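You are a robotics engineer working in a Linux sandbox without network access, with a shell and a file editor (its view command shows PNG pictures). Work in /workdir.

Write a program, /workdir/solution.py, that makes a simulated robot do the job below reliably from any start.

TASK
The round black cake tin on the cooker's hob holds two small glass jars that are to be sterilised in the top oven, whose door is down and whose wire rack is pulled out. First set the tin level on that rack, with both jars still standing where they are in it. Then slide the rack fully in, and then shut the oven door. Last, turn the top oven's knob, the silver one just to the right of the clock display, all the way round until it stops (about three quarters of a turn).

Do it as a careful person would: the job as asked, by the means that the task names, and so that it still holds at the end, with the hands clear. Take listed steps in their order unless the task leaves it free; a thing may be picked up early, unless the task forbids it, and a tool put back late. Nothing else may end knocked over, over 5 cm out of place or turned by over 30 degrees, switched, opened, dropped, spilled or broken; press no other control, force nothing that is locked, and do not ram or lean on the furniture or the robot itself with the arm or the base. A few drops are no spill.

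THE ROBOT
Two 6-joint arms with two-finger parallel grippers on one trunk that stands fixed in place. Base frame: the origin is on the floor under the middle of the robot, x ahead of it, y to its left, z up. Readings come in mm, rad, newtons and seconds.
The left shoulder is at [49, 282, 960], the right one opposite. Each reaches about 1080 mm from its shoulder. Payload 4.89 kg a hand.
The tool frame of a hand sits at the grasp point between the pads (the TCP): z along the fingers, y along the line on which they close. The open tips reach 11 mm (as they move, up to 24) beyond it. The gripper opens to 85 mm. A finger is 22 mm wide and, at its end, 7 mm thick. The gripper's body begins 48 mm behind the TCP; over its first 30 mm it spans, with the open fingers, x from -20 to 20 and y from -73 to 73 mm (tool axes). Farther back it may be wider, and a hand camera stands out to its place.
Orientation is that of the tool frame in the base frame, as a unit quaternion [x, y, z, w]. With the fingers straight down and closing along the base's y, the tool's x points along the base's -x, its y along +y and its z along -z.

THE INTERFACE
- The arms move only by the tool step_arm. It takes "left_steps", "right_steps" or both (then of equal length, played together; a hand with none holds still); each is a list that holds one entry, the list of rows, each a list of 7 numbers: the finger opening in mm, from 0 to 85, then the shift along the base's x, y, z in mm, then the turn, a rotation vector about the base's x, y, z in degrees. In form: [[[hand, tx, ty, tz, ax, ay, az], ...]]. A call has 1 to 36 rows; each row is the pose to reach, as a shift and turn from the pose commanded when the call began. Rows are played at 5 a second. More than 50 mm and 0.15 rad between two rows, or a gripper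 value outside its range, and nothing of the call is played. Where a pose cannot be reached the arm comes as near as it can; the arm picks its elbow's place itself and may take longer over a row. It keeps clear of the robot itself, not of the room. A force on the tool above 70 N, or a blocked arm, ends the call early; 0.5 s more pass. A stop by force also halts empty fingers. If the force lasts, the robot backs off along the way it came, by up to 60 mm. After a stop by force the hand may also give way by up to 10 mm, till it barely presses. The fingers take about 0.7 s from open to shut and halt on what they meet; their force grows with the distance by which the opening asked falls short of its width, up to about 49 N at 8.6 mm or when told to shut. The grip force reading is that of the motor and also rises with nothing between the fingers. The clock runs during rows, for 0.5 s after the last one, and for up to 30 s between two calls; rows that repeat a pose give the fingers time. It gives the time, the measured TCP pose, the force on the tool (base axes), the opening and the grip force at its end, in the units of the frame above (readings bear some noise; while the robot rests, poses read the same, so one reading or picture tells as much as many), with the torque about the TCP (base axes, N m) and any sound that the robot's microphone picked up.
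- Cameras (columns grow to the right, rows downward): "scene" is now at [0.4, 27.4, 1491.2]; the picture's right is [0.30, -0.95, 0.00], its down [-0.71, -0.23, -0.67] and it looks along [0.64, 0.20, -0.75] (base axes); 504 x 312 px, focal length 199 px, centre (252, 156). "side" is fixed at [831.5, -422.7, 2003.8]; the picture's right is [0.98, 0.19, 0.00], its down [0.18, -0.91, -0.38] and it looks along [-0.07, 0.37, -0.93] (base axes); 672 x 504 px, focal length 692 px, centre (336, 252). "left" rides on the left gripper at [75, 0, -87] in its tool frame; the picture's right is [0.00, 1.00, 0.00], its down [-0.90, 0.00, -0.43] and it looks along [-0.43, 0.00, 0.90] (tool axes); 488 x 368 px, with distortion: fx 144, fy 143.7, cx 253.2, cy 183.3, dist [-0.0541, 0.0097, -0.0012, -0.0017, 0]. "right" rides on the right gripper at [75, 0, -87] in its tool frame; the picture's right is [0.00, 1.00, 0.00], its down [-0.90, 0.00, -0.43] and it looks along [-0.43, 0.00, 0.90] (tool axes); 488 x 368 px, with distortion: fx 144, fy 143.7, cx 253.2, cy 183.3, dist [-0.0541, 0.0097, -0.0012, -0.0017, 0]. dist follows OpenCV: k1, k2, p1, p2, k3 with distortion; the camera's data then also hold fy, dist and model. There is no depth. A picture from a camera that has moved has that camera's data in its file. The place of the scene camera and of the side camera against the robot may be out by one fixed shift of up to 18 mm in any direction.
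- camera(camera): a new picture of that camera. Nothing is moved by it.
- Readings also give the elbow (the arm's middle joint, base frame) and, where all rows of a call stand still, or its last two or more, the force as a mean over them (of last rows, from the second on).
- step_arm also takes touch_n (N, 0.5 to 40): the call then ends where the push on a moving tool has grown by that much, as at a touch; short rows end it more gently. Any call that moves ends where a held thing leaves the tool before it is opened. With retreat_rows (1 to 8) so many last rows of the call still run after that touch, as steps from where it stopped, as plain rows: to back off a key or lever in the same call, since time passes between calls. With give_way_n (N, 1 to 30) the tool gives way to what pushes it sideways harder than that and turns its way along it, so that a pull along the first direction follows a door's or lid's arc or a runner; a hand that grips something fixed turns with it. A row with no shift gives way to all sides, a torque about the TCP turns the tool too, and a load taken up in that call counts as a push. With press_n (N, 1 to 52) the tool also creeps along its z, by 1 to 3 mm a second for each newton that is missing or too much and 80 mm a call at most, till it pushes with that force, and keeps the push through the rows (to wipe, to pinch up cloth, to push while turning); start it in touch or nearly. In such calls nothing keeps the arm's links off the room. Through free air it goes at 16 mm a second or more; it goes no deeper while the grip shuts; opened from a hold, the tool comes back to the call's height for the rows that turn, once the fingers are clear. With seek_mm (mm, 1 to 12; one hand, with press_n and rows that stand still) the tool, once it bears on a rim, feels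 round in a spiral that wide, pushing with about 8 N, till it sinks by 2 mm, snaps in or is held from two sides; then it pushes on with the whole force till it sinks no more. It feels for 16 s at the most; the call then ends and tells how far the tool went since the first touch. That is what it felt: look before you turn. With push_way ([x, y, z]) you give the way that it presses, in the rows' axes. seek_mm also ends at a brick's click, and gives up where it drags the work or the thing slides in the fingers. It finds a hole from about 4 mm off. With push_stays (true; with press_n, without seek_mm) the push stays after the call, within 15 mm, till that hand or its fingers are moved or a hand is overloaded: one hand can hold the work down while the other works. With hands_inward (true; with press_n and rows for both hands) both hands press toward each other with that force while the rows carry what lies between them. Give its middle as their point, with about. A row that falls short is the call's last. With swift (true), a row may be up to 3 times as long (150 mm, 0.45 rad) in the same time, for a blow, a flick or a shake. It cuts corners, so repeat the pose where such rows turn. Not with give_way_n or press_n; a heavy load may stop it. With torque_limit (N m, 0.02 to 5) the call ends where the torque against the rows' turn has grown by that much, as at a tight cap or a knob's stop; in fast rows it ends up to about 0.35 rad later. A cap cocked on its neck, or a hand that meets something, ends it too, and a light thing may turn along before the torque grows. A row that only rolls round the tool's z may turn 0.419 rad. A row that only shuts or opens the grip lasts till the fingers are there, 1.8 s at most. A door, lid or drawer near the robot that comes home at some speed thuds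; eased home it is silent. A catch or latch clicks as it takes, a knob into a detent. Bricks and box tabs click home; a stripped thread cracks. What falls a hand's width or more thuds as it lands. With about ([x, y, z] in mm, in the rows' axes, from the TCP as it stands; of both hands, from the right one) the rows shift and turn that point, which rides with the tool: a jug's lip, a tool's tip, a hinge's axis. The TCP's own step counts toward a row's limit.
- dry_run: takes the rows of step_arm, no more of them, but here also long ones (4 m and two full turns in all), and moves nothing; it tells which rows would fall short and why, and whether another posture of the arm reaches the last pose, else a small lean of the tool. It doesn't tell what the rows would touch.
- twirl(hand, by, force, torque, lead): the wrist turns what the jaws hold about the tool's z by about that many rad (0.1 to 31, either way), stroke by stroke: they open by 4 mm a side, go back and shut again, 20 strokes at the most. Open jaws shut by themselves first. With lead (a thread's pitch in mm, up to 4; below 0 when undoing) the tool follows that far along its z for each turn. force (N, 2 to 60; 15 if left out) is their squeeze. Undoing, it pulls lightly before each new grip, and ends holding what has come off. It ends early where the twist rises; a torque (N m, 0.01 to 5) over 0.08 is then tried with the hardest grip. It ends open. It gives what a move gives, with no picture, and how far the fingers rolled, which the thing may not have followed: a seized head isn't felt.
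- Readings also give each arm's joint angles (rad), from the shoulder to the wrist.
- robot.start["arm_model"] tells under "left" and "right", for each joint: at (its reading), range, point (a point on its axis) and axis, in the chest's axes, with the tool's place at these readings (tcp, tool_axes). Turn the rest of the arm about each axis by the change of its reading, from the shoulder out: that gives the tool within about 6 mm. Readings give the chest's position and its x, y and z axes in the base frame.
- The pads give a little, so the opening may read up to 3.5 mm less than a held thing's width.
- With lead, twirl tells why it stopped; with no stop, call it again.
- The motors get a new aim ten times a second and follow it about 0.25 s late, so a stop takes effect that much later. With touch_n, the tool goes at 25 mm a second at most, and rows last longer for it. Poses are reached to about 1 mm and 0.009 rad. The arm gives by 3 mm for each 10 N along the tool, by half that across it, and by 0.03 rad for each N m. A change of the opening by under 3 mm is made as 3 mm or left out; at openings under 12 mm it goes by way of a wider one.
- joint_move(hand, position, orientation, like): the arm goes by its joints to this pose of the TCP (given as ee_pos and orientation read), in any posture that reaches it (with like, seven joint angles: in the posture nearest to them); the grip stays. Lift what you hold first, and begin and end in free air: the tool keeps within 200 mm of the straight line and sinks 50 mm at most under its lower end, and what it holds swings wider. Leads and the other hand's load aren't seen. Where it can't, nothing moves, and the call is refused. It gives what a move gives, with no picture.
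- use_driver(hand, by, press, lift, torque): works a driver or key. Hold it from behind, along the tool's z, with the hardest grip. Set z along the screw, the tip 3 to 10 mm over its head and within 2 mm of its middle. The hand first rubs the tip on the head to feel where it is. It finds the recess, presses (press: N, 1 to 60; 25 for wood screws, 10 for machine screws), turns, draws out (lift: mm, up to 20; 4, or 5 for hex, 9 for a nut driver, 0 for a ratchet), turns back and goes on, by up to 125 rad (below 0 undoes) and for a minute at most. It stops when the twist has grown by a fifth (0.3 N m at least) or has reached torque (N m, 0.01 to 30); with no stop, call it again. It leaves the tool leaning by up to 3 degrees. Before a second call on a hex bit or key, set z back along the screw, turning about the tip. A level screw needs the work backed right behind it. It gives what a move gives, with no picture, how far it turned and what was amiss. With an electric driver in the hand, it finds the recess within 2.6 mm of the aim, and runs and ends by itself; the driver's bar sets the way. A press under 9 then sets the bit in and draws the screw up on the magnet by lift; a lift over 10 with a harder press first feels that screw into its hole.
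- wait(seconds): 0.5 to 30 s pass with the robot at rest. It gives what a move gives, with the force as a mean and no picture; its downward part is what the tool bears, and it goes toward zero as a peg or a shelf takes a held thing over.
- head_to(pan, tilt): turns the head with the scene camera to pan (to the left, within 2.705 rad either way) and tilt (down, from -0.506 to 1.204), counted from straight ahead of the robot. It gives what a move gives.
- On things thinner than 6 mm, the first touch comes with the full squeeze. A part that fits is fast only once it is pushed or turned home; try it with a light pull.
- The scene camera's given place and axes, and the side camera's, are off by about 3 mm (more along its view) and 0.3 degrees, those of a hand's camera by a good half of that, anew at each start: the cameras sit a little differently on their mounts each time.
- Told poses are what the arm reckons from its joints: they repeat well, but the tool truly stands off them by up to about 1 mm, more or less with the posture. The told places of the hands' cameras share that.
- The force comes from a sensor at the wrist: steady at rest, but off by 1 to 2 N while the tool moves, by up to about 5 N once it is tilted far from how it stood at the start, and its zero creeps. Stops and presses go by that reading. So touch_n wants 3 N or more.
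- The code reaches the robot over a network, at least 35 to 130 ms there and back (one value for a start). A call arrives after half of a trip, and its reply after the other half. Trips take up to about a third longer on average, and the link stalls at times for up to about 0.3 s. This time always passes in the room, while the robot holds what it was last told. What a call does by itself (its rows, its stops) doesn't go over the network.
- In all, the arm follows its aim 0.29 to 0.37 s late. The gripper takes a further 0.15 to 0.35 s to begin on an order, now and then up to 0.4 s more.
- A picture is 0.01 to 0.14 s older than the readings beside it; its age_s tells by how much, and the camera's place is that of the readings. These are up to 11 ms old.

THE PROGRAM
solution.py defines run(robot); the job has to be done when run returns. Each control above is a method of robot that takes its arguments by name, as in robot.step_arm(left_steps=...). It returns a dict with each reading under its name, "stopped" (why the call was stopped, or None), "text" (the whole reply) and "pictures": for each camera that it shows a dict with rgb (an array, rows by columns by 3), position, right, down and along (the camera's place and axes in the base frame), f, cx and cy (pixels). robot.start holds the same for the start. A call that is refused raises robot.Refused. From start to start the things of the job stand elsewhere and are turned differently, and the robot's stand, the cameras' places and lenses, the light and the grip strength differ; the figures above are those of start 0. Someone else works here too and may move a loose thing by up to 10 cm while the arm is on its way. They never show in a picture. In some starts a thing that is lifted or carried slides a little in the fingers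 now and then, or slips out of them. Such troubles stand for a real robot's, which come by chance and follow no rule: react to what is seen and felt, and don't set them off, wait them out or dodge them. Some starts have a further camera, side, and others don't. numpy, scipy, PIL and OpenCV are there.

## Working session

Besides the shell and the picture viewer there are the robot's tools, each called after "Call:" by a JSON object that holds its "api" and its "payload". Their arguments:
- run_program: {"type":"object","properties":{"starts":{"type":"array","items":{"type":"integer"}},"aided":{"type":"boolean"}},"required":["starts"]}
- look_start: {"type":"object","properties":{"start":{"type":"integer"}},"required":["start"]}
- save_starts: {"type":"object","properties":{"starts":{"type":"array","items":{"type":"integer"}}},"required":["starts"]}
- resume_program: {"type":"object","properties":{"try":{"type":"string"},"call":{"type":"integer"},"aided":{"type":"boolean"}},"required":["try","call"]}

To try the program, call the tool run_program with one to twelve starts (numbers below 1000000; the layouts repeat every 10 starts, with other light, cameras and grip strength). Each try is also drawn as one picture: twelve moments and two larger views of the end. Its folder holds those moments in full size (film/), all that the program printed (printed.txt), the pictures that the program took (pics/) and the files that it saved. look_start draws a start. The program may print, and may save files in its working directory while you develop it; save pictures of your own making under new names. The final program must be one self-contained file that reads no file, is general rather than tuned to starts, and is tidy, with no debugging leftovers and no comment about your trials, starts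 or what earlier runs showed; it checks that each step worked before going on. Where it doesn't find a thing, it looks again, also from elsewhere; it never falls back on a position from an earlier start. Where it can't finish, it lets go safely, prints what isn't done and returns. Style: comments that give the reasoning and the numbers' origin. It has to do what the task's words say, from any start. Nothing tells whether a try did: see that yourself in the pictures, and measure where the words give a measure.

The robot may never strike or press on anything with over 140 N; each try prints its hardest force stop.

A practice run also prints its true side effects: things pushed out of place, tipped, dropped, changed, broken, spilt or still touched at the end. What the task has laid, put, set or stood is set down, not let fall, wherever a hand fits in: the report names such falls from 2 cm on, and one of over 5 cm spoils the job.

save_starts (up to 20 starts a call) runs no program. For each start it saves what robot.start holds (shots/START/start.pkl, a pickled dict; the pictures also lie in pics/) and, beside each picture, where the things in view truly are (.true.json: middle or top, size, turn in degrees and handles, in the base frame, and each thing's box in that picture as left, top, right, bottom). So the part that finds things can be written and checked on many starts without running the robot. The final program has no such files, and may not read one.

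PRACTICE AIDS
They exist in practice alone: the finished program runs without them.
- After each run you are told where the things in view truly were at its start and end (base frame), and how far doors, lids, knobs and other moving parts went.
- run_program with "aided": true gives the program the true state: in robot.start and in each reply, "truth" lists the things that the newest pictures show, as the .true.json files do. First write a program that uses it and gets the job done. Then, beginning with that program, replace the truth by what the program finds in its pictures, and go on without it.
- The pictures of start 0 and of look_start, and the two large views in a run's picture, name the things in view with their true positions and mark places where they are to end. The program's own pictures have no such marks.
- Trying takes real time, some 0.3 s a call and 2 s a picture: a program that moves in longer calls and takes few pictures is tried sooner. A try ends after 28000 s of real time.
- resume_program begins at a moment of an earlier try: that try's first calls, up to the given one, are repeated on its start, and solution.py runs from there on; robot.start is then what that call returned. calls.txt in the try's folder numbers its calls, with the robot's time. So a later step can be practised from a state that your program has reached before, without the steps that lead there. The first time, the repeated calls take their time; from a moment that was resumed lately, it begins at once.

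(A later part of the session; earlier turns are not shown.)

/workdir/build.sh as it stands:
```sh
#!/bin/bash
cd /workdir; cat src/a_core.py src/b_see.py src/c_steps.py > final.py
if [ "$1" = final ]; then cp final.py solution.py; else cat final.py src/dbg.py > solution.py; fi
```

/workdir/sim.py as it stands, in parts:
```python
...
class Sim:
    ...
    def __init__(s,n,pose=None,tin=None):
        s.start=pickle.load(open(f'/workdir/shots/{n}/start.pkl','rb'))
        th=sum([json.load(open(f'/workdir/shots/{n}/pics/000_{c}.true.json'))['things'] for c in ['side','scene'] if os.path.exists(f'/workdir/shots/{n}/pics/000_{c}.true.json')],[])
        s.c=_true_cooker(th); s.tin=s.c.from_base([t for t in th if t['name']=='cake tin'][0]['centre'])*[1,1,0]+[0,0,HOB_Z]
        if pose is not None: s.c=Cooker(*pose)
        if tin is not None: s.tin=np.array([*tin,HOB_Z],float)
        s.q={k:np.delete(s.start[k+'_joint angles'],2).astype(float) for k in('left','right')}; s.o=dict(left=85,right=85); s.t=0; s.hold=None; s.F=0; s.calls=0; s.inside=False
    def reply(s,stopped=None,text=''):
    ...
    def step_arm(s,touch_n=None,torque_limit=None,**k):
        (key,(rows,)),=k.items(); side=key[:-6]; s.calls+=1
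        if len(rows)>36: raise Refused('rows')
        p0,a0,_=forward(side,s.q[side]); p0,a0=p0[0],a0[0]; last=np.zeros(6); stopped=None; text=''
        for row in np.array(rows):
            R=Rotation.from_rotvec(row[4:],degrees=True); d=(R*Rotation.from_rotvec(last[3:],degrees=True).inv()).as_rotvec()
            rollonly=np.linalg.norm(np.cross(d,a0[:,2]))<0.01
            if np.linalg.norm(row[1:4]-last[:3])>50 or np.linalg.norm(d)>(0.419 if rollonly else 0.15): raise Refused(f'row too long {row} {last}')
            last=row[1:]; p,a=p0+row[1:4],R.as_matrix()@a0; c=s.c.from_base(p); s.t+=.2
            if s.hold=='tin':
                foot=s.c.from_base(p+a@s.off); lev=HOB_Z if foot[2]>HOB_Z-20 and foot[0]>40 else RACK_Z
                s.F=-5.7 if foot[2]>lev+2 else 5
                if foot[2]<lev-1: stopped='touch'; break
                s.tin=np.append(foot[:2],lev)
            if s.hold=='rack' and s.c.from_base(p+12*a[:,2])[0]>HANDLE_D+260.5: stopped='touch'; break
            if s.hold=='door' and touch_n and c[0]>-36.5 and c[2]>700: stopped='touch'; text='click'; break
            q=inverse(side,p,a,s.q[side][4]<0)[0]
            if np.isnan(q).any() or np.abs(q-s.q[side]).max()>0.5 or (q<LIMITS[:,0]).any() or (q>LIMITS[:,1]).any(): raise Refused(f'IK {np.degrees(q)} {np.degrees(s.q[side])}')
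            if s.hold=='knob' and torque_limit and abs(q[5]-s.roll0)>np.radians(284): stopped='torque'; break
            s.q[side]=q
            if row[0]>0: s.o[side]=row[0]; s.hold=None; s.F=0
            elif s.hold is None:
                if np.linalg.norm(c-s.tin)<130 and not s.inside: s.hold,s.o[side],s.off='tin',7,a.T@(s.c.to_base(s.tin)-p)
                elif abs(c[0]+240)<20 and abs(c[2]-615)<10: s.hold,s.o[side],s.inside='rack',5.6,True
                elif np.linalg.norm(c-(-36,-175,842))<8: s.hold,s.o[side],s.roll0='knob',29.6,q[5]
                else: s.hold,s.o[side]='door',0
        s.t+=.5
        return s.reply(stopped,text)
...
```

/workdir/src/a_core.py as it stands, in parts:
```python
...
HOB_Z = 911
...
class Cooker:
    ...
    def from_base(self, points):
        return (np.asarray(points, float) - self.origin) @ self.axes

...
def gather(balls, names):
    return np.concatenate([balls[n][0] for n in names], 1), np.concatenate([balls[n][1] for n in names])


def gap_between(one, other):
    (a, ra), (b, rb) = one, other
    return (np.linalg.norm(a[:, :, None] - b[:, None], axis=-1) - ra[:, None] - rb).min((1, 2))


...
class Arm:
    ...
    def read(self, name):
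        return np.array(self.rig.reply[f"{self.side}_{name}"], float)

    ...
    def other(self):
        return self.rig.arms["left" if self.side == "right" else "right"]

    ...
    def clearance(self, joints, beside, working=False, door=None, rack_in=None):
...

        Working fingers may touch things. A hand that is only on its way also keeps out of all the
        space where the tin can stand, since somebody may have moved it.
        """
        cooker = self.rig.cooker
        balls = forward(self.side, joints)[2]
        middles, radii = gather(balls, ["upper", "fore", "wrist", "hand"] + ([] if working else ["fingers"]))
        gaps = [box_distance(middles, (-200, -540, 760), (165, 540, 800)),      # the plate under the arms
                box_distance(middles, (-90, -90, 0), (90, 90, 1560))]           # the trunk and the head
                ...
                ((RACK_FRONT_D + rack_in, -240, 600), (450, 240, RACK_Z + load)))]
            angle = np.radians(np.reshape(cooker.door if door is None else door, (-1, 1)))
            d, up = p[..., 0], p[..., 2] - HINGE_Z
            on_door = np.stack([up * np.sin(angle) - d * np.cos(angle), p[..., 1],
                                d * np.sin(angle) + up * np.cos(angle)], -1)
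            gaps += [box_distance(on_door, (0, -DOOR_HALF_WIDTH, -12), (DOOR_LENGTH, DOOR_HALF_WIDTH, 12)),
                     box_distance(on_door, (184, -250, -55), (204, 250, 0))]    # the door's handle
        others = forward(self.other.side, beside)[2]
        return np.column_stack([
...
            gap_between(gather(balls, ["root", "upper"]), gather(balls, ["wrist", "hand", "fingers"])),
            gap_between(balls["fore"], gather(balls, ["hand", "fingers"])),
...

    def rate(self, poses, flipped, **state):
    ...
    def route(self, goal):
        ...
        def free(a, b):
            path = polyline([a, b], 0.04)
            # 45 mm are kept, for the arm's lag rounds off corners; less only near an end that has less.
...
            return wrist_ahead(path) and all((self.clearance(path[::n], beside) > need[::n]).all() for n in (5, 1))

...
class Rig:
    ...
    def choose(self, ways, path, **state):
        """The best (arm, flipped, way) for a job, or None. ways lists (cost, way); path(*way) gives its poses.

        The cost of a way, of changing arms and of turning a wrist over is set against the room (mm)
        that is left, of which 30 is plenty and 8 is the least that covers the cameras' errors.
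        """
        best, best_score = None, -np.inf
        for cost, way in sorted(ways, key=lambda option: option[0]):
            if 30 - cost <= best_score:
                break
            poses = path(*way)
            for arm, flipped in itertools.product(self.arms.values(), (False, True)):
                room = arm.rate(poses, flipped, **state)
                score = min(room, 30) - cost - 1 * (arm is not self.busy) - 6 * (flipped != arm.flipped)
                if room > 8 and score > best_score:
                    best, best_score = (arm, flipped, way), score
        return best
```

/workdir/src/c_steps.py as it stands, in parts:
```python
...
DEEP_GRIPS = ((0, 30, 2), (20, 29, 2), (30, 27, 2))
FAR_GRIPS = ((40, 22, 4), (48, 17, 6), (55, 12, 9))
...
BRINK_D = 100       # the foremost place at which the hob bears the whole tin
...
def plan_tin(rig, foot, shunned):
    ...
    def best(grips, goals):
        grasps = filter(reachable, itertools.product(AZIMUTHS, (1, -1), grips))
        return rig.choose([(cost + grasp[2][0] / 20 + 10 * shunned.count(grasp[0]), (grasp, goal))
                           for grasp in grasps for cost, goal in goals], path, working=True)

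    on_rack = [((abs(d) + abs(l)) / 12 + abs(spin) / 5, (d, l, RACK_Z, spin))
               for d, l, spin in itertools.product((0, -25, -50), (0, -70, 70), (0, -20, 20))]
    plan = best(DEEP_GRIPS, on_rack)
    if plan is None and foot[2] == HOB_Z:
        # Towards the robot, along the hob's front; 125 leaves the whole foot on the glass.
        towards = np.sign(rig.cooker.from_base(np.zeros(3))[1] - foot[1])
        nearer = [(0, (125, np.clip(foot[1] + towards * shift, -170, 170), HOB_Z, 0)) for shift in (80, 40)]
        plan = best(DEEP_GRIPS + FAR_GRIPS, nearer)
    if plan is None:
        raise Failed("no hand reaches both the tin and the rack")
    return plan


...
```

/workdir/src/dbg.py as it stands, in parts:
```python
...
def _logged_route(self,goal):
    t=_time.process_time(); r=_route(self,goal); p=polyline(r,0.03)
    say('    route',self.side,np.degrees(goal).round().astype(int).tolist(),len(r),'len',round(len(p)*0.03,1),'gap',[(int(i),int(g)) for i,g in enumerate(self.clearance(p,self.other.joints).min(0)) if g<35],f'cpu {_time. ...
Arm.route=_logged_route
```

```bash
cd /workdir; python - <<'EOF'
import re
p='src/a_core.py'; s=open(p).read()
s=s.replace('''        """For each posture, the least gap (mm) to the kitchen and the robot, whose other arm stands at beside.
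''','''        """For each posture, the gaps (mm) to each part of the kitchen and the robot; the other arm is at beside.
''')
s=s.replace('''        return np.min([(np.min(gaps, 0) - radii).min(1),
                       gap_between(gather(balls, ["root", "upper"]), gather(balls, ["wrist", "hand", "fingers"])),
                       gap_between(balls["fore"], gather(balls, ["hand", "fingers"])),
                       gap_between((middles, radii), gather(others, others))], 0)
''','''        return np.column_stack([
            *(np.array(gaps) - radii).min(2),
            gap_between(gather(balls, ["root", "upper"]), gather(balls, ["wrist", "hand", "fingers"])),
            gap_between(balls["fore"], gather(balls, ["hand", "fingers"])),
            gap_between((middles, radii), gather(others, others))])
''')
s=s.replace('''            # 45 mm are kept, for the arm's lag rounds off corners; less only near an end that has less.
            need = np.minimum(45, np.minimum(ends[0] - 3 + 40 * np.abs(path - start).max(1),
                                             ends[1] - 3 + 40 * np.abs(path - goal).max(1)))
''','''            # 45 mm are kept, for the arm's lag rounds off corners; less only near an end that has less.
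            need = np.minimum(45, np.minimum(ends[0] - 3 + 40 * np.abs(path - start).max(1, keepdims=True),
                                             ends[1] - 3 + 40 * np.abs(path - goal).max(1, keepdims=True)))
''')
s=s.replace("- 1 * (arm is not self.busy) - 3 * (flipped != arm.flipped)","- 1 * (arm is not self.busy) - 6 * (flipped != arm.flipped)")
open(p,'w').write(s)
p='sim.py'; s=open(p).read()
s=s.replace("if np.linalg.norm(c-s.tin)<130:","if np.linalg.norm(c-s.tin)<130 and not s.inside:").replace("s.hold,s.o[side]='rack',5.6","s.hold,s.o[side],s.inside='rack',5.6,True").replace("s.calls=0","s.calls=0; s.inside=False")
open(p,'w').write(s)
p='src/dbg.py'; s=open(p).read()
s=s.replace("self.clearance(p,self.other.joints).min().round()","[(int(i),int(g)) for i,g in enumerate(self.clearance(p,self.other.joints).min(0)) if g<35]")
open(p,'w').write(s)
EOF
./build.sh; for n in 0 1 2 3 4 5 6 7 8 9; do OMP_NUM_THREADS=1 python sim.py $n > /tmp/s$n.txt 2>&1 & (( n % 2 )) && wait; done; wait; cat /tmp/s[0-9].txt | grep -v "array(\[-[12]30, *-\?6\?0, 1[02]20\]), .., 0), 104" | grep . | cut -c1-150
```

```text
The tin is in the oven, the door is shut and the knob is at its stop.
== layout 0 time 134 calls 48 cpu 3 tin [-50.   0. 610.]
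    choose ('left', False, ((120, -1, (30, 27, 2)), (-50, 0, 610, 20)), 29.6) 810 cpu 1.4
    route left [19, 57, 25, 82, 120, -86] 30 len 3.5 gap [(2, 25)] cpu 0.3
    choose ('right', False, (0, 50, 50, 90), 35.9) 36 cpu 0.0
    route left [-25, -20, 110, 103, 90, 0] 26 len 2.7 gap [(12, 25)] cpu 0.2
    route right [12, 60, 116, 211, 69, 63] 29 len 3.4 gap [(12, 16)] cpu 0.3
    choose ('right', False, (0, 25, 0), 32.3) 20 cpu 0.0
    route right [5, 91, 102, 251, 54, -20] 24 len 2.7 gap [(13, 24)] cpu 0.2
    choose ('right', False, (200,), 30.0) 36 cpu 0.0
    route right [4, 77, 67, 234, 49, 20] 19 len 1.9 gap [] cpu 0.2
The tin is in the oven, the door is shut and the knob is at its stop.
== layout 1 time 154 calls 50 cpu 3 tin [-25.   0. 610.]
    choose ('right', False, (array([-200,    0, 1020]), 55, 0), 35.9) 27 cpu 0.0
    choose ('right', False, (array([-130,  -60, 1220]), 48, 0), 46.1) 27 cpu 0.0
    choose ('right', False, ((180, 1, (30, 27, 2)), (-25, 0, 610, 0)), 31.9) 2781 cpu 0.6
    choose ('right', False, (45, 80, 50, 90), 22.1) 36 cpu 0.1
    route right [-12, 44, 153, 207, 88, 79] 40 len 4.4 gap [(12, -25)] cpu 0.4
    choose ('right', True, (-220, 35, 0), 32.3) 20 cpu 0.1
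    route right [-25, -20, 110, 103, 20, 0] 43 len 4.8 gap [(13, 25)] cpu 0.3
    route right [-102, 81, 123, 7, -37, 69] 44 len 5.2 gap [] cpu 0.4
    choose ('right', True, (20,), 30.0) 36 cpu 0.0
    route right [-56, 29, 143, 82, -34, 20] 35 len 4.1 gap [] cpu 0.4
    route right [-25, -20, 110, 103, -90, 0] 31 len 3.6 gap [] cpu 0.5
The tin is in the oven, the door is shut and the knob is at its stop.
== layout 2 time 160 calls 58 cpu 4 tin [-25.   0. 610.]
    choose None 540 cpu 1.5
    choose ('left', False, ((150, 1, (20, 29, 2)), (125, np.float64(-59.30003589374988), 911, 0)), 45.6) 106 cpu 0.1
    choose ('right', False, ((210, 1, (30, 27, 2)), (-25, 0, 610, 0)), 29.0) 1377 cpu 0.8
    choose ('right', False, (0, 50, 50, 90), 35.9) 36 cpu 0.0
    route right [17, 60, 118, 214, 72, 68] 42 len 4.9 gap [(12, 17)] cpu 0.3
    choose ('right', False, (0, 25, 0), 32.3) 20 cpu 0.0
    route right [10, 92, 103, 255, 59, -16] 38 len 3.9 gap [(13, 24)] cpu 0.2
    choose ('right', False, (200,), 30.0) 36 cpu 0.0
    route right [7, 75, 73, 237, 52, 20] 19 len 1.9 gap [] cpu 0.2
The tin is in the oven, the door is shut and the knob is at its stop.
== layout 3 time 191 calls 54 cpu 4 tin [-25.  -0. 610.]
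    choose ('right', True, (array([-230,    0, 1020]), 55, 0), 32.0) 27 cpu 0.0
    choose ('right', False, (array([-130,  -60, 1220]), 48, 0), 44.4) 27 cpu 0.0
    choose ('right', False, ((180, -1, (20, 29, 2)), (-25, 0, 610, 0)), 31.8) 2673 cpu 0.5
    choose ('right', True, (0, 50, 40, 90), 24.6) 36 cpu 0.2
    route right [-25, -20, 110, 103, 20, 0] 22 len 2.5 gap [(3, 34), (12, 29)] cpu 0.3
    route right [-75, 50, 148, 30, -52, -161] 57 len 6.4 gap [(0, 25), (12, 17)] cpu 0.7
    choose ('right', True, (-220, 35, 0), 32.3) 20 cpu 0.1
    route right [-98, 75, 111, -5, -36, 77] 45 len 5.1 gap [(13, 14)] cpu 0.5
    choose ('right', True, (20,), 15.6) 36 cpu 0.0
    route right [-66, 32, 133, 75, -24, 20] 31 len 3.6 gap [] cpu 0.5
    route right [-25, -20, 110, 103, -90, 0] 34 len 3.6 gap [] cpu 0.4
The tin is in the oven, the door is shut and the knob is at its stop.
== layout 4 time 129 calls 46 cpu 1 tin [ -0.   0. 610.]
    choose ('right', False, ((195, 1, (30, 27, 2)), (0, 0, 610, 0)), 33.6) 1215 cpu 0.1
    choose ('right', False, (0, 50, 50, 90), 35.9) 36 cpu 0.0
    route right [17, 60, 118, 214, 72, 68] 42 len 4.8 gap [(3, 32), (12, 17)] cpu 0.3
    choose ('right', False, (0, 25, 0), 32.3) 20 cpu 0.0
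    route right [10, 92, 103, 255, 59, -16] 38 len 3.9 gap [(13, 24)] cpu 0.2
    choose ('right', False, (200,), 30.0) 36 cpu 0.0
    route right [7, 75, 73, 237, 52, 20] 19 len 1.9 gap [] cpu 0.1
The tin is in the oven, the door is shut and the knob is at its stop.
== layout 5 time 155 calls 57 cpu 5 tin [-50.   0. 610.]
    choose None 567 cpu 1.3
    choose ('left', False, ((135, 1, (20, 29, 2)), (125, np.float64(-100.31222920256963), 911, 0)), 34.5) 130 cpu 0.1
    choose ('left', False, ((120, -1, (30, 27, 2)), (-50, 0, 610, 20)), 31.7) 1188 cpu 1.7
    route left [19, 48, 43, 90, 120, -86] 37 len 4.0 gap [(2, 25)] cpu 0.3
    choose ('right', False, (0, 50, 50, 90), 35.9) 36 cpu 0.0
    route left [-25, -20, 110, 103, 90, 0] 26 len 2.8 gap [(12, 24)] cpu 0.2
    route right [17, 60, 118, 214, 72, 68] 30 len 3.5 gap [(12, 17)] cpu 0.3
    choose ('right', False, (0, 25, 0), 32.3) 20 cpu 0.0
    route right [10, 92, 103, 255, 59, -16] 38 len 3.9 gap [(13, 24)] cpu 0.2
    choose ('right', False, (200,), 30.0) 36 cpu 0.0
    route right [7, 75, 73, 237, 52, 20] 19 len 1.9 gap [] cpu 0.2
The tin is in the oven, the door is shut and the knob is at its stop.
== layout 6 time 133 calls 48 cpu 3 tin [-50.   0. 610.]
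    choose ('left', False, ((120, -1, (30, 27, 2)), (-50, 0, 610, 20)), 29.6) 999 cpu 1.7
    route left [18, 54, 31, 85, 120, -86] 28 len 3.3 gap [(2, 25)] cpu 0.2
    choose ('right', False, (0, 50, 50, 90), 35.9) 36 cpu 0.0
    route left [-25, -20, 110, 103, 90, 0] 26 len 2.7 gap [(12, 24)] cpu 0.2
    route right [12, 60, 116, 211, 69, 63] 29 len 3.4 gap [(12, 16)] cpu 0.3
    choose ('right', False, (0, 25, 0), 32.3) 20 cpu 0.0
    route right [5, 91, 102, 251, 54, -20] 24 len 2.7 gap [(13, 24)] cpu 0.2
    choose ('right', False, (200,), 30.0) 36 cpu 0.0
    route right [4, 77, 67, 234, 49, 20] 19 len 1.9 gap [] cpu 0.2
The tin is in the oven, the door is shut and the knob is at its stop.
== layout 7 time 133 calls 48 cpu 3 tin [-50.   0. 610.]
    choose ('right', False, (array([-230,    0, 1020]), 55, 0), 100.4) 27 cpu 0.0
    choose ('left', False, ((135, -1, (20, 29, 2)), (-50, 0, 610, 0)), 25.7) 1107 cpu 1.7
    choose ('right', False, (0, 50, 50, 90), 35.9) 36 cpu 0.0
    route left [-25, -20, 110, 103, 90, 0] 25 len 2.6 gap [(12, 28)] cpu 0.2
    route right [20, 61, 110, 208, 74, 70] 29 len 3.4 gap [(12, 16)] cpu 0.3
    choose ('right', False, (0, 25, 0), 32.3) 20 cpu 0.0
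    route right [14, 91, 96, 249, 63, -14] 24 len 2.5 gap [(13, 24)] cpu 0.2
    choose ('right', False, (200,), 30.0) 36 cpu 0.0
    route right [10, 79, 62, 230, 55, 20] 19 len 1.9 gap [] cpu 0.2
The tin is in the oven, the door is shut and the knob is at its stop.
== layout 8 time 168 calls 66 cpu 6 tin [-50.  -0. 610.]
    choose None 108 cpu 0.2
    choose ('left', False, ((60, -1, (40, 22, 4)), (125, np.float64(-100.71424945612296), 911, 0)), 30.7) 50 cpu 0.1
    route left [9, 52, 47, 138, 102, -159] 39 len 4.4 gap [(2, 20)] cpu 0.3
    choose None 486 cpu 1.3
    choose ('left', False, ((60, -1, (20, 29, 2)), (125, np.float64(-60.714249456123), 911, 0)), 30.5) 120 cpu 0.0
    route left [8, 54, 33, 106, 96, -158] 12 len 1.3 gap [(2, 20)] cpu 0.1
    choose ('left', False, ((225, 1, (30, 27, 2)), (-50, 0, 610, 0)), 14.7) 783 cpu 2.1
    route left [20, 58, 31, 117, 101, -164] 6 len 0.5 gap [(2, 25)] cpu 0.2
    choose ('right', False, (0, 50, 50, 90), 35.9) 36 cpu 0.0
    route left [-25, -20, 110, 103, 90, 0] 39 len 4.4 gap [(12, 24)] cpu 0.2
    choose ('right', False, (0, 25, 0), 32.3) 20 cpu 0.0
    route right [-1, 91, 100, 247, 50, -23] 28 len 3.1 gap [(13, 24)] cpu 0.2
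    choose ('right', False, (200,), 30.0) 36 cpu 0.0
    route right [0, 79, 61, 230, 45, 20] 21 len 1.9 gap [] cpu 0.2
The tin is in the oven, the door is shut and the knob is at its stop.
== layout 9 time 136 calls 48 cpu 3 tin [-50.   0. 610.]
    choose ('right', False, (array([-130,  -60, 1220]), 48, 0), 100.9) 27 cpu 0.0
    choose ('left', False, ((120, -1, (30, 27, 2)), (-50, 0, 610, 20)), 34.4) 1053 cpu 1.6
    choose ('right', False, (0, 50, 50, 90), 35.9) 36 cpu 0.0
    route left [-25, -20, 110, 103, 90, 0] 24 len 2.7 gap [(12, 25)] cpu 0.2
    route right [23, 60, 119, 217, 76, 72] 31 len 3.6 gap [(12, 17)] cpu 0.3
    choose ('right', False, (0, 35, 0), 32.3) 20 cpu 0.0
    route right [19, 84, 109, 246, 69, -16] 35 len 3.9 gap [(13, 24)] cpu 0.2
    choose ('right', False, (200,), 30.0) 36 cpu 0.0
    route right [11, 73, 77, 241, 56, 20] 21 len 1.9 gap [] cpu 0.2
```

```bash
cd /workdir; python - <<'EOF'
p='src/c_steps.py'; s=open(p).read()
old=s[s.index("        # Towards the robot, along the hob's front"):s.index("        plan = best(DEEP_GRIPS + FAR_GRIPS, nearer)")]
new='''        towards_robot = np.sign(rig.cooker.from_base(np.zeros(3))[1] - foot[1])
        nearer = [(cost, (BRINK_D, np.clip(foot[1] + towards_robot * shift, -170, 170), HOB_Z, 0))
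                  for cost, shift in ((0, 100), (5, 50))]
'''
s=s.replace(old,new); open(p,'w').write(s)
EOF
./build.sh; for n in 2 5 8; do OMP_NUM_THREADS=1 python sim.py $n 2>&1 | grep -E "==|choose|Stopp" | head -7 | cut -c1-150; done
```

```text
== layout 2 time 160 calls 58 cpu 4 tin [  0.   0. 610.]
    choose ('right', False, (array([-230,    0, 1020]), 55, 0), 104.0) 27 cpu 0.0
    choose ('right', False, (array([-130,  -60, 1220]), 48, 0), 104.0) 27 cpu 0.0
    choose None 540 cpu 1.5
    choose ('left', False, ((150, 1, (20, 29, 2)), (100, np.float64(-39.30003589374988), 911, 0)), 45.6) 106 cpu 0.0
    choose ('right', False, ((195, 1, (30, 27, 2)), (0, 0, 610, 0)), 33.6) 1647 cpu 0.3
    choose ('right', False, (0, 50, 50, 90), 35.9) 36 cpu 0.0
== layout 5 time 158 calls 58 cpu 4 tin [ -0.   0. 610.]
    choose ('right', False, (array([-230,    0, 1020]), 55, 0), 104.0) 27 cpu 0.0
    choose ('right', False, (array([-130,  -60, 1220]), 48, 0), 104.0) 27 cpu 0.0
    choose None 567 cpu 1.6
    choose ('left', False, ((135, 1, (20, 29, 2)), (100, np.float64(-80.31222920256963), 911, 0)), 34.5) 130 cpu 0.0
    choose ('right', False, ((195, 1, (30, 27, 2)), (0, 0, 610, 0)), 33.6) 1404 cpu 0.3
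    choose ('right', False, (0, 50, 50, 90), 35.9) 36 cpu 0.0
== layout 8 time 168 calls 60 cpu 3 tin [  0.   0. 610.]
    choose ('right', False, (array([-230,    0, 1020]), 55, 0), 104.0) 27 cpu 0.0
    choose ('right', False, (array([-130,  -60, 1220]), 48, 0), 104.0) 27 cpu 0.0
    choose None 108 cpu 0.3
    choose ('left', False, ((60, -1, (40, 22, 4)), (100, np.float64(-40.71424945612296), 911, 0)), 30.7) 50 cpu 0.1
    choose ('right', False, ((195, 1, (30, 27, 2)), (0, 0, 610, 0)), 30.6) 1080 cpu 0.2
    choose ('right', False, (0, 50, 50, 90), 35.9) 36 cpu 0.0
```

Call:
{"api": "run_program", "payload": {"starts": [0,1,2,3], "aided": true}}

```text
start 0: the program ran to its end; ended at 167 s after 57 calls; force stops 0; side effects: none; picture: runs/014_start0/film.png
truly, at the start (base frame, mm): cake tin middle [966.0, 151.0, 948.0], turned -135.0 degrees; top oven rack top [806.0, 113.0, 610.0], turned -45.0 degrees; top oven rack middle [805.0, 112.0, 606.0], slid to 260.0 (shut 0.0, open 260.0); top oven door middle [720.0, 27.0, 553.0], turned to 88.0 degrees (shut 0.0, open 88.0); top oven knob middle [911.0, -30.0, 842.0], turned to -0.0 degrees (shut 0.0, open 280.0); front left ring knob middle [614.0, 267.0, 842.0], turned to -0.0 degrees (shut 0.0, open 200.0); front right ring knob middle [663.0, 218.0, 842.0], turned to -0.0 degrees (shut 0.0, open 200.0); rear left ring knob middle [713.0, 168.0, 842.0], turned to -0.0 degrees (shut 0.0, open 200.0); rear right ring knob middle [762.0, 119.0, 842.0], turned to -0.0 degrees (shut 0.0, open 200.0); yoghurt jar middle [943.0, 174.0, 949.0], turned -135.0 degrees; yoghurt jar middle [989.0, 129.0, 949.0], turned -135.0 degrees
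truly, at the end (base frame, mm): cake tin middle [947.0, 256.0, 647.0], turned -116.0 degrees; top oven rack top [990.0, 297.0, 610.0], turned -45.0 degrees; top oven rack middle [989.0, 296.0, 606.0], slid to 0.0 (shut 0.0, open 260.0); top oven door middle [802.0, 109.0, 670.0], turned to 0.0 degrees (shut 0.0, open 88.0); top oven knob middle [911.0, -30.0, 842.0], turned to 280.0 degrees (shut 0.0, open 280.0); socket tower middle [523.0, 778.0, 1031.0], turned -75.0 degrees; front left ring knob middle [614.0, 267.0, 842.0], turned to -0.0 degrees (shut 0.0, open 200.0); telephone box middle [721.0, 764.0, 1052.0], turned -115.0 degrees; end unit drawer middle [581.0, 637.0, 772.0], slid to 0.0 (shut 0.0, open 450.0); front right ring knob middle [663.0, 218.0, 842.0], turned to -0.0 degrees (shut 0.0, open 200.0); socket tower cord middle [776.0, 711.0, 925.0]; charging lead middle [364.0, 767.0, 834.0]
truly, parts that move: top oven rack slides from 0 (shut) to 260 (open) mm: 260 at the start, -0 to 260 on the way, 0 at the end; top oven door turns from 0 (shut) to 88 (open) degrees: 88 at the start, -0 to 88 on the way, 0 at the end; top oven knob turns from 0 (shut) to 280 (open) degrees: -0 at the start, -0 to 280 on the way, 280 at the end; front left ring knob turns from 0 (shut) to 200 (open) degrees: -0 at the start, -0 to -0 on the way, -0 at the end; front right ring knob turns from 0 (shut) to 200 (open) degrees: -0 at the start, -0 to -0 on the way, -0 at the end; rear left ring knob turns from 0 (shut) to 200 (open) degrees: -0 at the start, -0 to -0 on the way, -0 at the end; rear right ring knob turns from 0 (shut) to 200 (open) degrees: -0 at the start, -0 to -0 on the way, -0 at the end; end unit drawer slides from 0 (shut) to 450 (open) mm: 0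 at the start, 0 to 0 on the way, 0 at the end
The tin is in the oven, the door is shut and the knob is at its stop.

start 1: the program ran to its end; ended at 189 s after 60 calls; force stops 0; side effects: none; picture: runs/014_start1/film.png
truly, at the start (base frame, mm): cake tin middle [790.0, -483.0, 948.0], turned 180.0 degrees; top oven rack top [650.0, -390.0, 610.0], turned -90.0 degrees; top oven rack middle [649.0, -390.0, 606.0], slid to 260.0 (shut 0.0, open 260.0); top oven door middle [529.0, -390.0, 553.0], turned to 88.0 degrees (shut 0.0, open 88.0); top oven knob middle [623.0, -565.0, 842.0], turned to 0.0 degrees (shut 0.0, open 280.0); main oven knob middle [622.0, -635.0, 842.0], turned to -0.0 degrees (shut 0.0, open 280.0); yoghurt jar middle [790.0, -515.0, 949.0], turned 180.0 degrees; yoghurt jar middle [790.0, -451.0, 949.0], turned 180.0 degrees; front left ring knob middle [623.0, -145.0, 842.0], turned to -0.0 degrees (shut 0.0, open 200.0); rear right ring knob middle [623.0, -355.0, 842.0], turned to -0.0 degrees (shut 0.0, open 200.0); front right ring knob middle [623.0, -215.0, 842.0], turned to -0.0 degrees (shut 0.0, open 200.0); rear left ring knob middle [623.0, -285.0, 842.0], turned to -0.0 degrees (shut 0.0, open 200.0)
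truly, at the end (base frame, mm): cake tin middle [881.0, -388.0, 647.0], turned -178.0 degrees; top oven rack middle [909.0, -390.0, 606.0], slid to -0.0 (shut 0.0, open 260.0); top oven door middle [644.0, -390.0, 670.0], turned to 0.0 degrees (shut 0.0, open 88.0); top oven knob middle [623.0, -565.0, 842.0], turned to 280.0 degrees (shut 0.0, open 280.0)
truly, parts that move: top oven rack slides from 0 (shut) to 260 (open) mm: 260 at the start, -0 to 260 on the way, -0 at the end; top oven door turns from 0 (shut) to 88 (open) degrees: 88 at the start, -0 to 88 on the way, 0 at the end; top oven knob turns from 0 (shut) to 280 (open) degrees: 0 at the start, 0 to 280 on the way, 280 at the end; main oven knob turns from 0 (shut) to 280 (open) degrees: -0 at the start, -0 to -0 on the way, -0 at the end; front left ring knob turns from 0 (shut) to 200 (open) degrees: -0 at the start, -0 to -0 on the way, -0 at the end; rear right ring knob turns from 0 (shut) to 200 (open) degrees: -0 at the start, -0 to -0 on the way, -0 at the end; front right ring knob turns from 0 (shut) to 200 (open) degrees: -0 at the start, -0 to -0 on the way, -0 at the end; rear left ring knob turns from 0 (shut) to 200 (open) degrees: -0 at the start, -0 to -0 on the way, -0 at the end
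The tin is in the oven, the door is shut and the knob is at its stop.

start 2: the program ran to its end; ended at 194 s after 70 calls; force stops 0; side effects: none; picture: runs/014_start2/film.png
truly, at the start (base frame, mm): cake tin middle [1025.0, 205.0, 948.0], turned -135.0 degrees; top oven rack top [771.0, 148.0, 610.0], turned -45.0 degrees; top oven rack middle [770.0, 148.0, 606.0], slid to 260.0 (shut 0.0, open 260.0); top oven door middle [685.0, 63.0, 553.0], turned to 88.0 degrees (shut 0.0, open 88.0); top oven knob middle [875.0, 5.0, 842.0], turned to 0.0 degrees (shut 0.0, open 280.0); front left ring knob middle [578.0, 302.0, 842.0], turned to -0.0 degrees (shut 0.0, open 200.0); front right ring knob middle [628.0, 253.0, 842.0], turned to -0.0 degrees (shut 0.0, open 200.0); rear left ring knob middle [677.0, 203.0, 842.0], turned to -0.0 degrees (shut 0.0, open 200.0); rear right ring knob middle [727.0, 154.0, 842.0], turned to -0.0 degrees (shut 0.0, open 200.0)
truly, at the end (base frame, mm): cake tin middle [946.0, 329.0, 647.0], turned -133.0 degrees; top oven rack middle [954.0, 332.0, 606.0], slid to -0.0 (shut 0.0, open 260.0); top oven door middle [767.0, 144.0, 670.0], turned to 0.0 degrees (shut 0.0, open 88.0); top oven knob middle [875.0, 5.0, 842.0], turned to 280.0 degrees (shut 0.0, open 280.0); front left ring knob middle [578.0, 302.0, 842.0], turned to -0.0 degrees (shut 0.0, open 200.0); socket tower middle [488.0, 813.0, 1031.0], turned -75.0 degrees; front right ring knob middle [628.0, 253.0, 842.0], turned to -0.0 degrees (shut 0.0, open 200.0); telephone box middle [686.0, 799.0, 1052.0], turned -115.0 degrees; end unit drawer middle [545.0, 673.0, 772.0], slid to 0.0 (shut 0.0, open 450.0); socket tower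 cord middle [740.0, 746.0, 925.0]; rear left ring knob middle [677.0, 203.0, 842.0], turned to -0.0 degrees (shut 0.0, open 200.0)
truly, parts that move: top oven rack slides from 0 (shut) to 260 (open) mm: 260 at the start, -0 to 260 on the way, -0 at the end; top oven door turns from 0 (shut) to 88 (open) degrees: 88 at the start, -0 to 88 on the way, 0 at the end; top oven knob turns from 0 (shut) to 280 (open) degrees: 0 at the start, 0 to 280 on the way, 280 at the end; front left ring knob turns from 0 (shut) to 200 (open) degrees: -0 at the start, -0 to -0 on the way, -0 at the end; front right ring knob turns from 0 (shut) to 200 (open) degrees: -0 at the start, -0 to -0 on the way, -0 at the end; rear left ring knob turns from 0 (shut) to 200 (open) degrees: -0 at the start, -0 to -0 on the way, -0 at the end; rear right ring knob turns from 0 (shut) to 200 (open) degrees: -0 at the start, -0 to -0 on the way, -0 at the end; end unit drawer slides from 0 (shut) to 450 (open) mm: 0 at the start, 0 to 0 on the way, 0 at the end
The tin is in the oven, the door is shut and the knob is at its stop.

start 3: the program ran to its end; ended at 221 s after 61 calls; force stops 0; side effects: cake tin was dropped, not set down; cake tin was let fall 22 cm into its place; picture: runs/014_start3/film.png
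truly, at the start (base frame, mm): cake tin middle [790.0, -580.0, 948.0], turned -180.0 degrees; top oven rack top [650.0, -490.0, 610.0], turned -90.0 degrees; top oven rack middle [649.0, -490.0, 606.0], slid to 260.0 (shut 0.0, open 260.0); top oven door middle [529.0, -490.0, 553.0], turned to 88.0 degrees (shut 0.0, open 88.0); top oven knob middle [623.0, -665.0, 842.0], turned to -0.0 degrees (shut 0.0, open 280.0); rear right ring knob middle [623.0, -455.0, 842.0], turned to -0.0 degrees (shut 0.0, open 200.0); rear left ring knob middle [623.0, -385.0, 842.0], turned to -0.0 degrees (shut 0.0, open 200.0); front right ring knob middle [623.0, -315.0, 842.0], turned to -0.0 degrees (shut 0.0, open 200.0); yoghurt jar middle [790.0, -548.0, 949.0], turned -180.0 degrees; yoghurt jar middle [790.0, -612.0, 949.0], turned 180.0 degrees; front left ring knob middle [623.0, -245.0, 842.0], turned to -0.0 degrees (shut 0.0, open 200.0); main oven knob middle [623.0, -735.0, 842.0], turned to -0.0 degrees (shut 0.0, open 280.0)
truly, at the end (base frame, mm): cake tin middle [437.0, -487.0, 647.0], turned 165.0 degrees; top oven rack top [660.0, -490.0, 610.0], turned -90.0 degrees; top oven rack middle [659.0, -490.0, 606.0], slid to 249.7 (shut 0.0, open 260.0); top oven door middle [529.0, -490.0, 553.0], turned to 88.0 degrees (shut 0.0, open 88.0); top oven knob middle [623.0, -665.0, 842.0], turned to -0.0 degrees (shut 0.0, open 280.0); rear right ring knob middle [623.0, -455.0, 842.0], turned to -0.0 degrees (shut 0.0, open 200.0); rear left ring knob middle [623.0, -385.0, 842.0], turned to -0.0 degrees (shut 0.0, open 200.0); main oven knob middle [623.0, -735.0, 842.0], turned to -0.0 degrees (shut 0.0, open 280.0)
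truly, parts that move: top oven rack slides from 0 (shut) to 260 (open) mm: 260 at the start, 249.7 to 260 on the way, 249.7 at the end; top oven door turns from 0 (shut) to 88 (open) degrees: 88 at the start, 88 to 88 on the way, 88 at the end; top oven knob turns from 0 (shut) to 280 (open) degrees: -0 at the start, -0 to -0 on the way, -0 at the end; rear right ring knob turns from 0 (shut) to 200 (open) degrees: -0 at the start, -0 to -0 on the way, -0 at the end; rear left ring knob turns from 0 (shut) to 200 (open) degrees: -0 at the start, -0 to -0 on the way, -0 at the end; front right ring knob turns from 0 (shut) to 200 (open) degrees: -0 at the start, -0 to -0 on the way, -0 at the end; front left ring knob turns from 0 (shut) to 200 (open) degrees: -0 at the start, -0 to -0 on the way, -0 at the end; main oven knob turns from 0 (shut) to 280 (open) degrees: -0 at the start, -0 to -0 on the way, -0 at the end
Stopped, because ten rounds did not get the tin onto the rack. Not done: set the tin on the rack, slide the rack in, shut the door, turn the knob, draw the arm back.
```

```bash
cd /workdir; sed -e 's/| door.*knob[^|]*//' runs/014_start3/log.txt | cut -c1-250 | head -48
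```

```text
    see_cooker (array([ 660.1, -481.6]), np.float64(0.02)) cpu 0.6
    choose ('right', True, (array([-230,    0, 1020]), 55, 0), 35.9) 27 cpu 0.0
    route left [-25, -20, 110, 103, 90, 0] 2 len 1.6 gap [] cpu 0.0
travel<go_to_work            l 16 t 4.5 p [-182.5, 948.9, 1146.0] F [-0.2, -0.5, -0.7] T [0.09, -0.06, 0.03] o 85.3 q [-25, -20, 110, 103, 90, 0] 
set_grip<go_to_work          r 2 t 6.5 p [-199.4, -3.2, 1117.1] F [-0.2, -0.7, -0.3] T [0.13, -0.02, 0.0] o 26.5 q [-28, -15, 107, 92, 90, -28] 
    route right [-25, -20, 110, 103, 20, 0] 2 len 1.4 gap [] cpu 0.0
travel<turn_wrist_over       r 18 t 10.8 p [-118.7, 235.7, 1301.5] F [0.4, 1.4, 2.4] T [-0.27, 0.19, -0.07] o 26.5 q [-25, -20, 110, 103, 20, 0] 
turn_wrist_over<travel       r 0 t 12.4 p [-152.0, 251.9, 1462.9] F [2.1, 2.0, 1.7] T [-0.02, -0.04, 0.15] o 26.5 q [-25, -20, 110, 102, -20, 0] 
    route right [-49, -12, 119, -48, -64, 137] 2 len 3.7 gap [] cpu 0.0
travel<go_to_work            r 36 t 20.3 p [-49.9, 21.4, 1241.5] F [3.0, 1.4, 1.1] T [0.07, 0.08, -0.07] o 26.5 q [-38, -16, 115, 21, -44, 74] 
travel<go_to_work            r 30 t 26.9 p [-230.0, 0.2, 1020.1] F [0.8, 0.3, 1.0] T [0.0, 0.19, 0.01] o 26.5 q [-49, -11, 119, -48, -65, 137] 
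   TRUE  tin [130, -98, 948] tilt=0 | rack [-11, -8, 606] now=260.0 |  jar [130, -66, 949] tilt=0 |  jar [130, -130, 949] tilt=0
    see_cooker (array([ 651.3, -487. ]), np.float64(0.34)) cpu 0.6
    choose ('right', False, (array([-130,  -60, 1220]), 48, 0), 48.0) 27 cpu 0.0
    route right [-25, -20, 110, 103, -20, 0] 2 len 3.7 gap [] cpu 0.0
travel<turn_wrist_over       r 36 t 35.4 p [-35.7, 65.9, 1303.6] F [2.8, 1.9, 1.1] T [0.13, -0.03, -0.05] o 26.5 q [-36, -16, 114, 37, -39, 60] 
travel<turn_wrist_over       r 30 t 42.1 p [-142.2, 257.8, 1463.0] F [2.1, 1.9, 1.6] T [-0.03, -0.07, 0.18] o 26.5 q [-25, -20, 110, 102, -20, 0] 
turn_wrist_over<travel       r 0 t 43.7 p [-108.7, 242.2, 1301.3] F [0.7, 2.1, 2.1] T [-0.24, 0.18, -0.06] o 26.5 q [-25, -20, 110, 103, 20, 0] 
    route right [-47, -25, 115, 121, 60, -39] 2 len 1.2 gap [] cpu 0.0
travel<go_to_work            r 17 t 47.8 p [-129.8, -60.4, 1219.8] F [0.6, 0.7, 0.9] T [-0.02, 0.17, -0.05] o 26.5 q [-47, -25, 115, 121, 60, -39] 
   TRUE  tin [138, -94, 948] tilt=0 | rack [-2, -3, 606] now=260.0 |  jar [138, -62, 949] tilt=0 |  jar [138, -126, 949] tilt=0
    see_tin [139.9 -93.1 911. ] cpu 0.6
    choose ('right', False, ((180, -1, (20, 29, 2)), (-25, 0, 610, 0)), 33.0) 2673 cpu 0.5
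    route right [-35, 25, 74, 89, 73, 53] 2 len 2.1 gap [(2, 29)] cpu 0.0
travel<go_to_work            r 25 t 54.7 p [37.4, -122.2, 1037.4] F [0.7, -0.6, 0.5] T [0.08, 0.08, 0.0] o 26.5 q [-35, 25, 74, 89, 73, 53] 
   TRUE  tin [138, -94, 948] tilt=0 | rack [-2, -3, 606] now=260.0 |  jar [138, -126, 949] tilt=0 |  jar [138, -62, 949] tilt=0
    see_tin [138.4 -97.  911. ] cpu 0.2
move<feel_way_to             r 2 t 56.0 p [35.9, -126.3, 1036.3] F [0.8, -0.3, 0.4] T [0.05, 0.12, 0.01] o 26.5 q [-35, 25, 74, 89, 73, 52] 
move<feel_way_to             r 18 t 60.3 p [39.3, -97.0, 957.2] F [-0.4, 0.0, 1.0] T [-0.02, -0.05, -0.03] o 26.5 q [-33, 27, 83, 100, 72, 54] 
set_grip<move_tin            r 2 t 61.9 p [39.5, -96.7, 957.2] F [0.9, 1.3, 1.0] T [-0.04, -0.3, 0.26] o 6.8 q [-33, 27, 84, 101, 72, 54] 
move<carry_tin               r 3 t 63.2 p [38.6, -97.3, 974.6] F [0.7, 0.2, -4.9] T [-0.03, 0.62, -0.01] o 6.5 q [-33, 26, 82, 98, 73, 55] 
move<carry_tin               r 4 t 64.6 p [0.5, -84.6, 974.6] F [0.6, 0.2, -4.9] T [-0.02, 0.65, 0.01] o 6.8 q [-34, 20, 90, 101, 72, 54] 
move<carry_tin               r 19 t 68.7 p [-264.4, 0.0, 995.1] F [0.6, -0.1, 0.2] T [0.04, 0.09, 0.01] o 0.0 q [-48, -20, 127, 93, 75, 40] ['heard: thud, thud', 'stopped in row 19 (right hand): the held thing left the tool; the comm']
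set_grip<move_tin            r 2 t 70.3 p [-264.2, -0.3, 995.0] F [0.3, -0.2, 0.3] T [0.03, 0.05, 0.0] o 25.9 q [-48, -20, 127, 93, 75, 40] 
move<back_off                r 10 t 72.9 p [-268.0, -29.8, 1075.0] F [0.5, -0.6, 0.9] T [0.07, 0.05, -0.01] o 25.9 q [-52, -21, 115, 80, 76, 36] 
   TRUE  tin [-214, 1, 647] tilt=0 | rack [8, -3, 606] now=249.7 |  jar [-189, -48, 648] tilt=0 |  jar [-174, 21, 648] tilt=0
    see_tin None cpu 0.2
    choose ('right', False, (array([-130,  -60, 1220]), 48, 0), 48.0) 27 cpu 0.0
    route right [-47, -25, 115, 121, 60, -39] 2 len 1.6 gap [] cpu 0.0
travel<go_to_work            r 25 t 78.9 p [-130.0, -59.5, 1220.2] F [0.9, 0.9, 0.3] T [-0.04, 0.11, -0.07] o 25.9 q [-47, -25, 115, 121, 60, -39] 
   TRUE  tin [-214, 1, 647] tilt=0 | rack [8, -3, 606] now=249.7 
    see_tin [467.4   7.4 911. ] cpu 0.6
    choose None 27 cpu 0.1
    choose ('right', False, ((120, -1, (40, 22, 4)), (100, np.float64(107.35373458875655), 911, 0)), 45.7) 42 cpu 0.0
    route right [-14, 53, 46, 132, 66, 142] 2 len 3.8 gap [(2, 20)] cpu 0.0
travel<go_to_work            r 35 t 87.5 p [368.2, 69.8, 1028.3] F [0.5, 0.4, 1.3] T [-0.04, 0.17, -0.04] o 25.9 q [-14, 53, 46, 132, 66, 142] 
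   TRUE  tin [-214, 1, 647] tilt=0 | rack [8, -3, 606] now=249.7 
    see_tin None cpu 0.2
```

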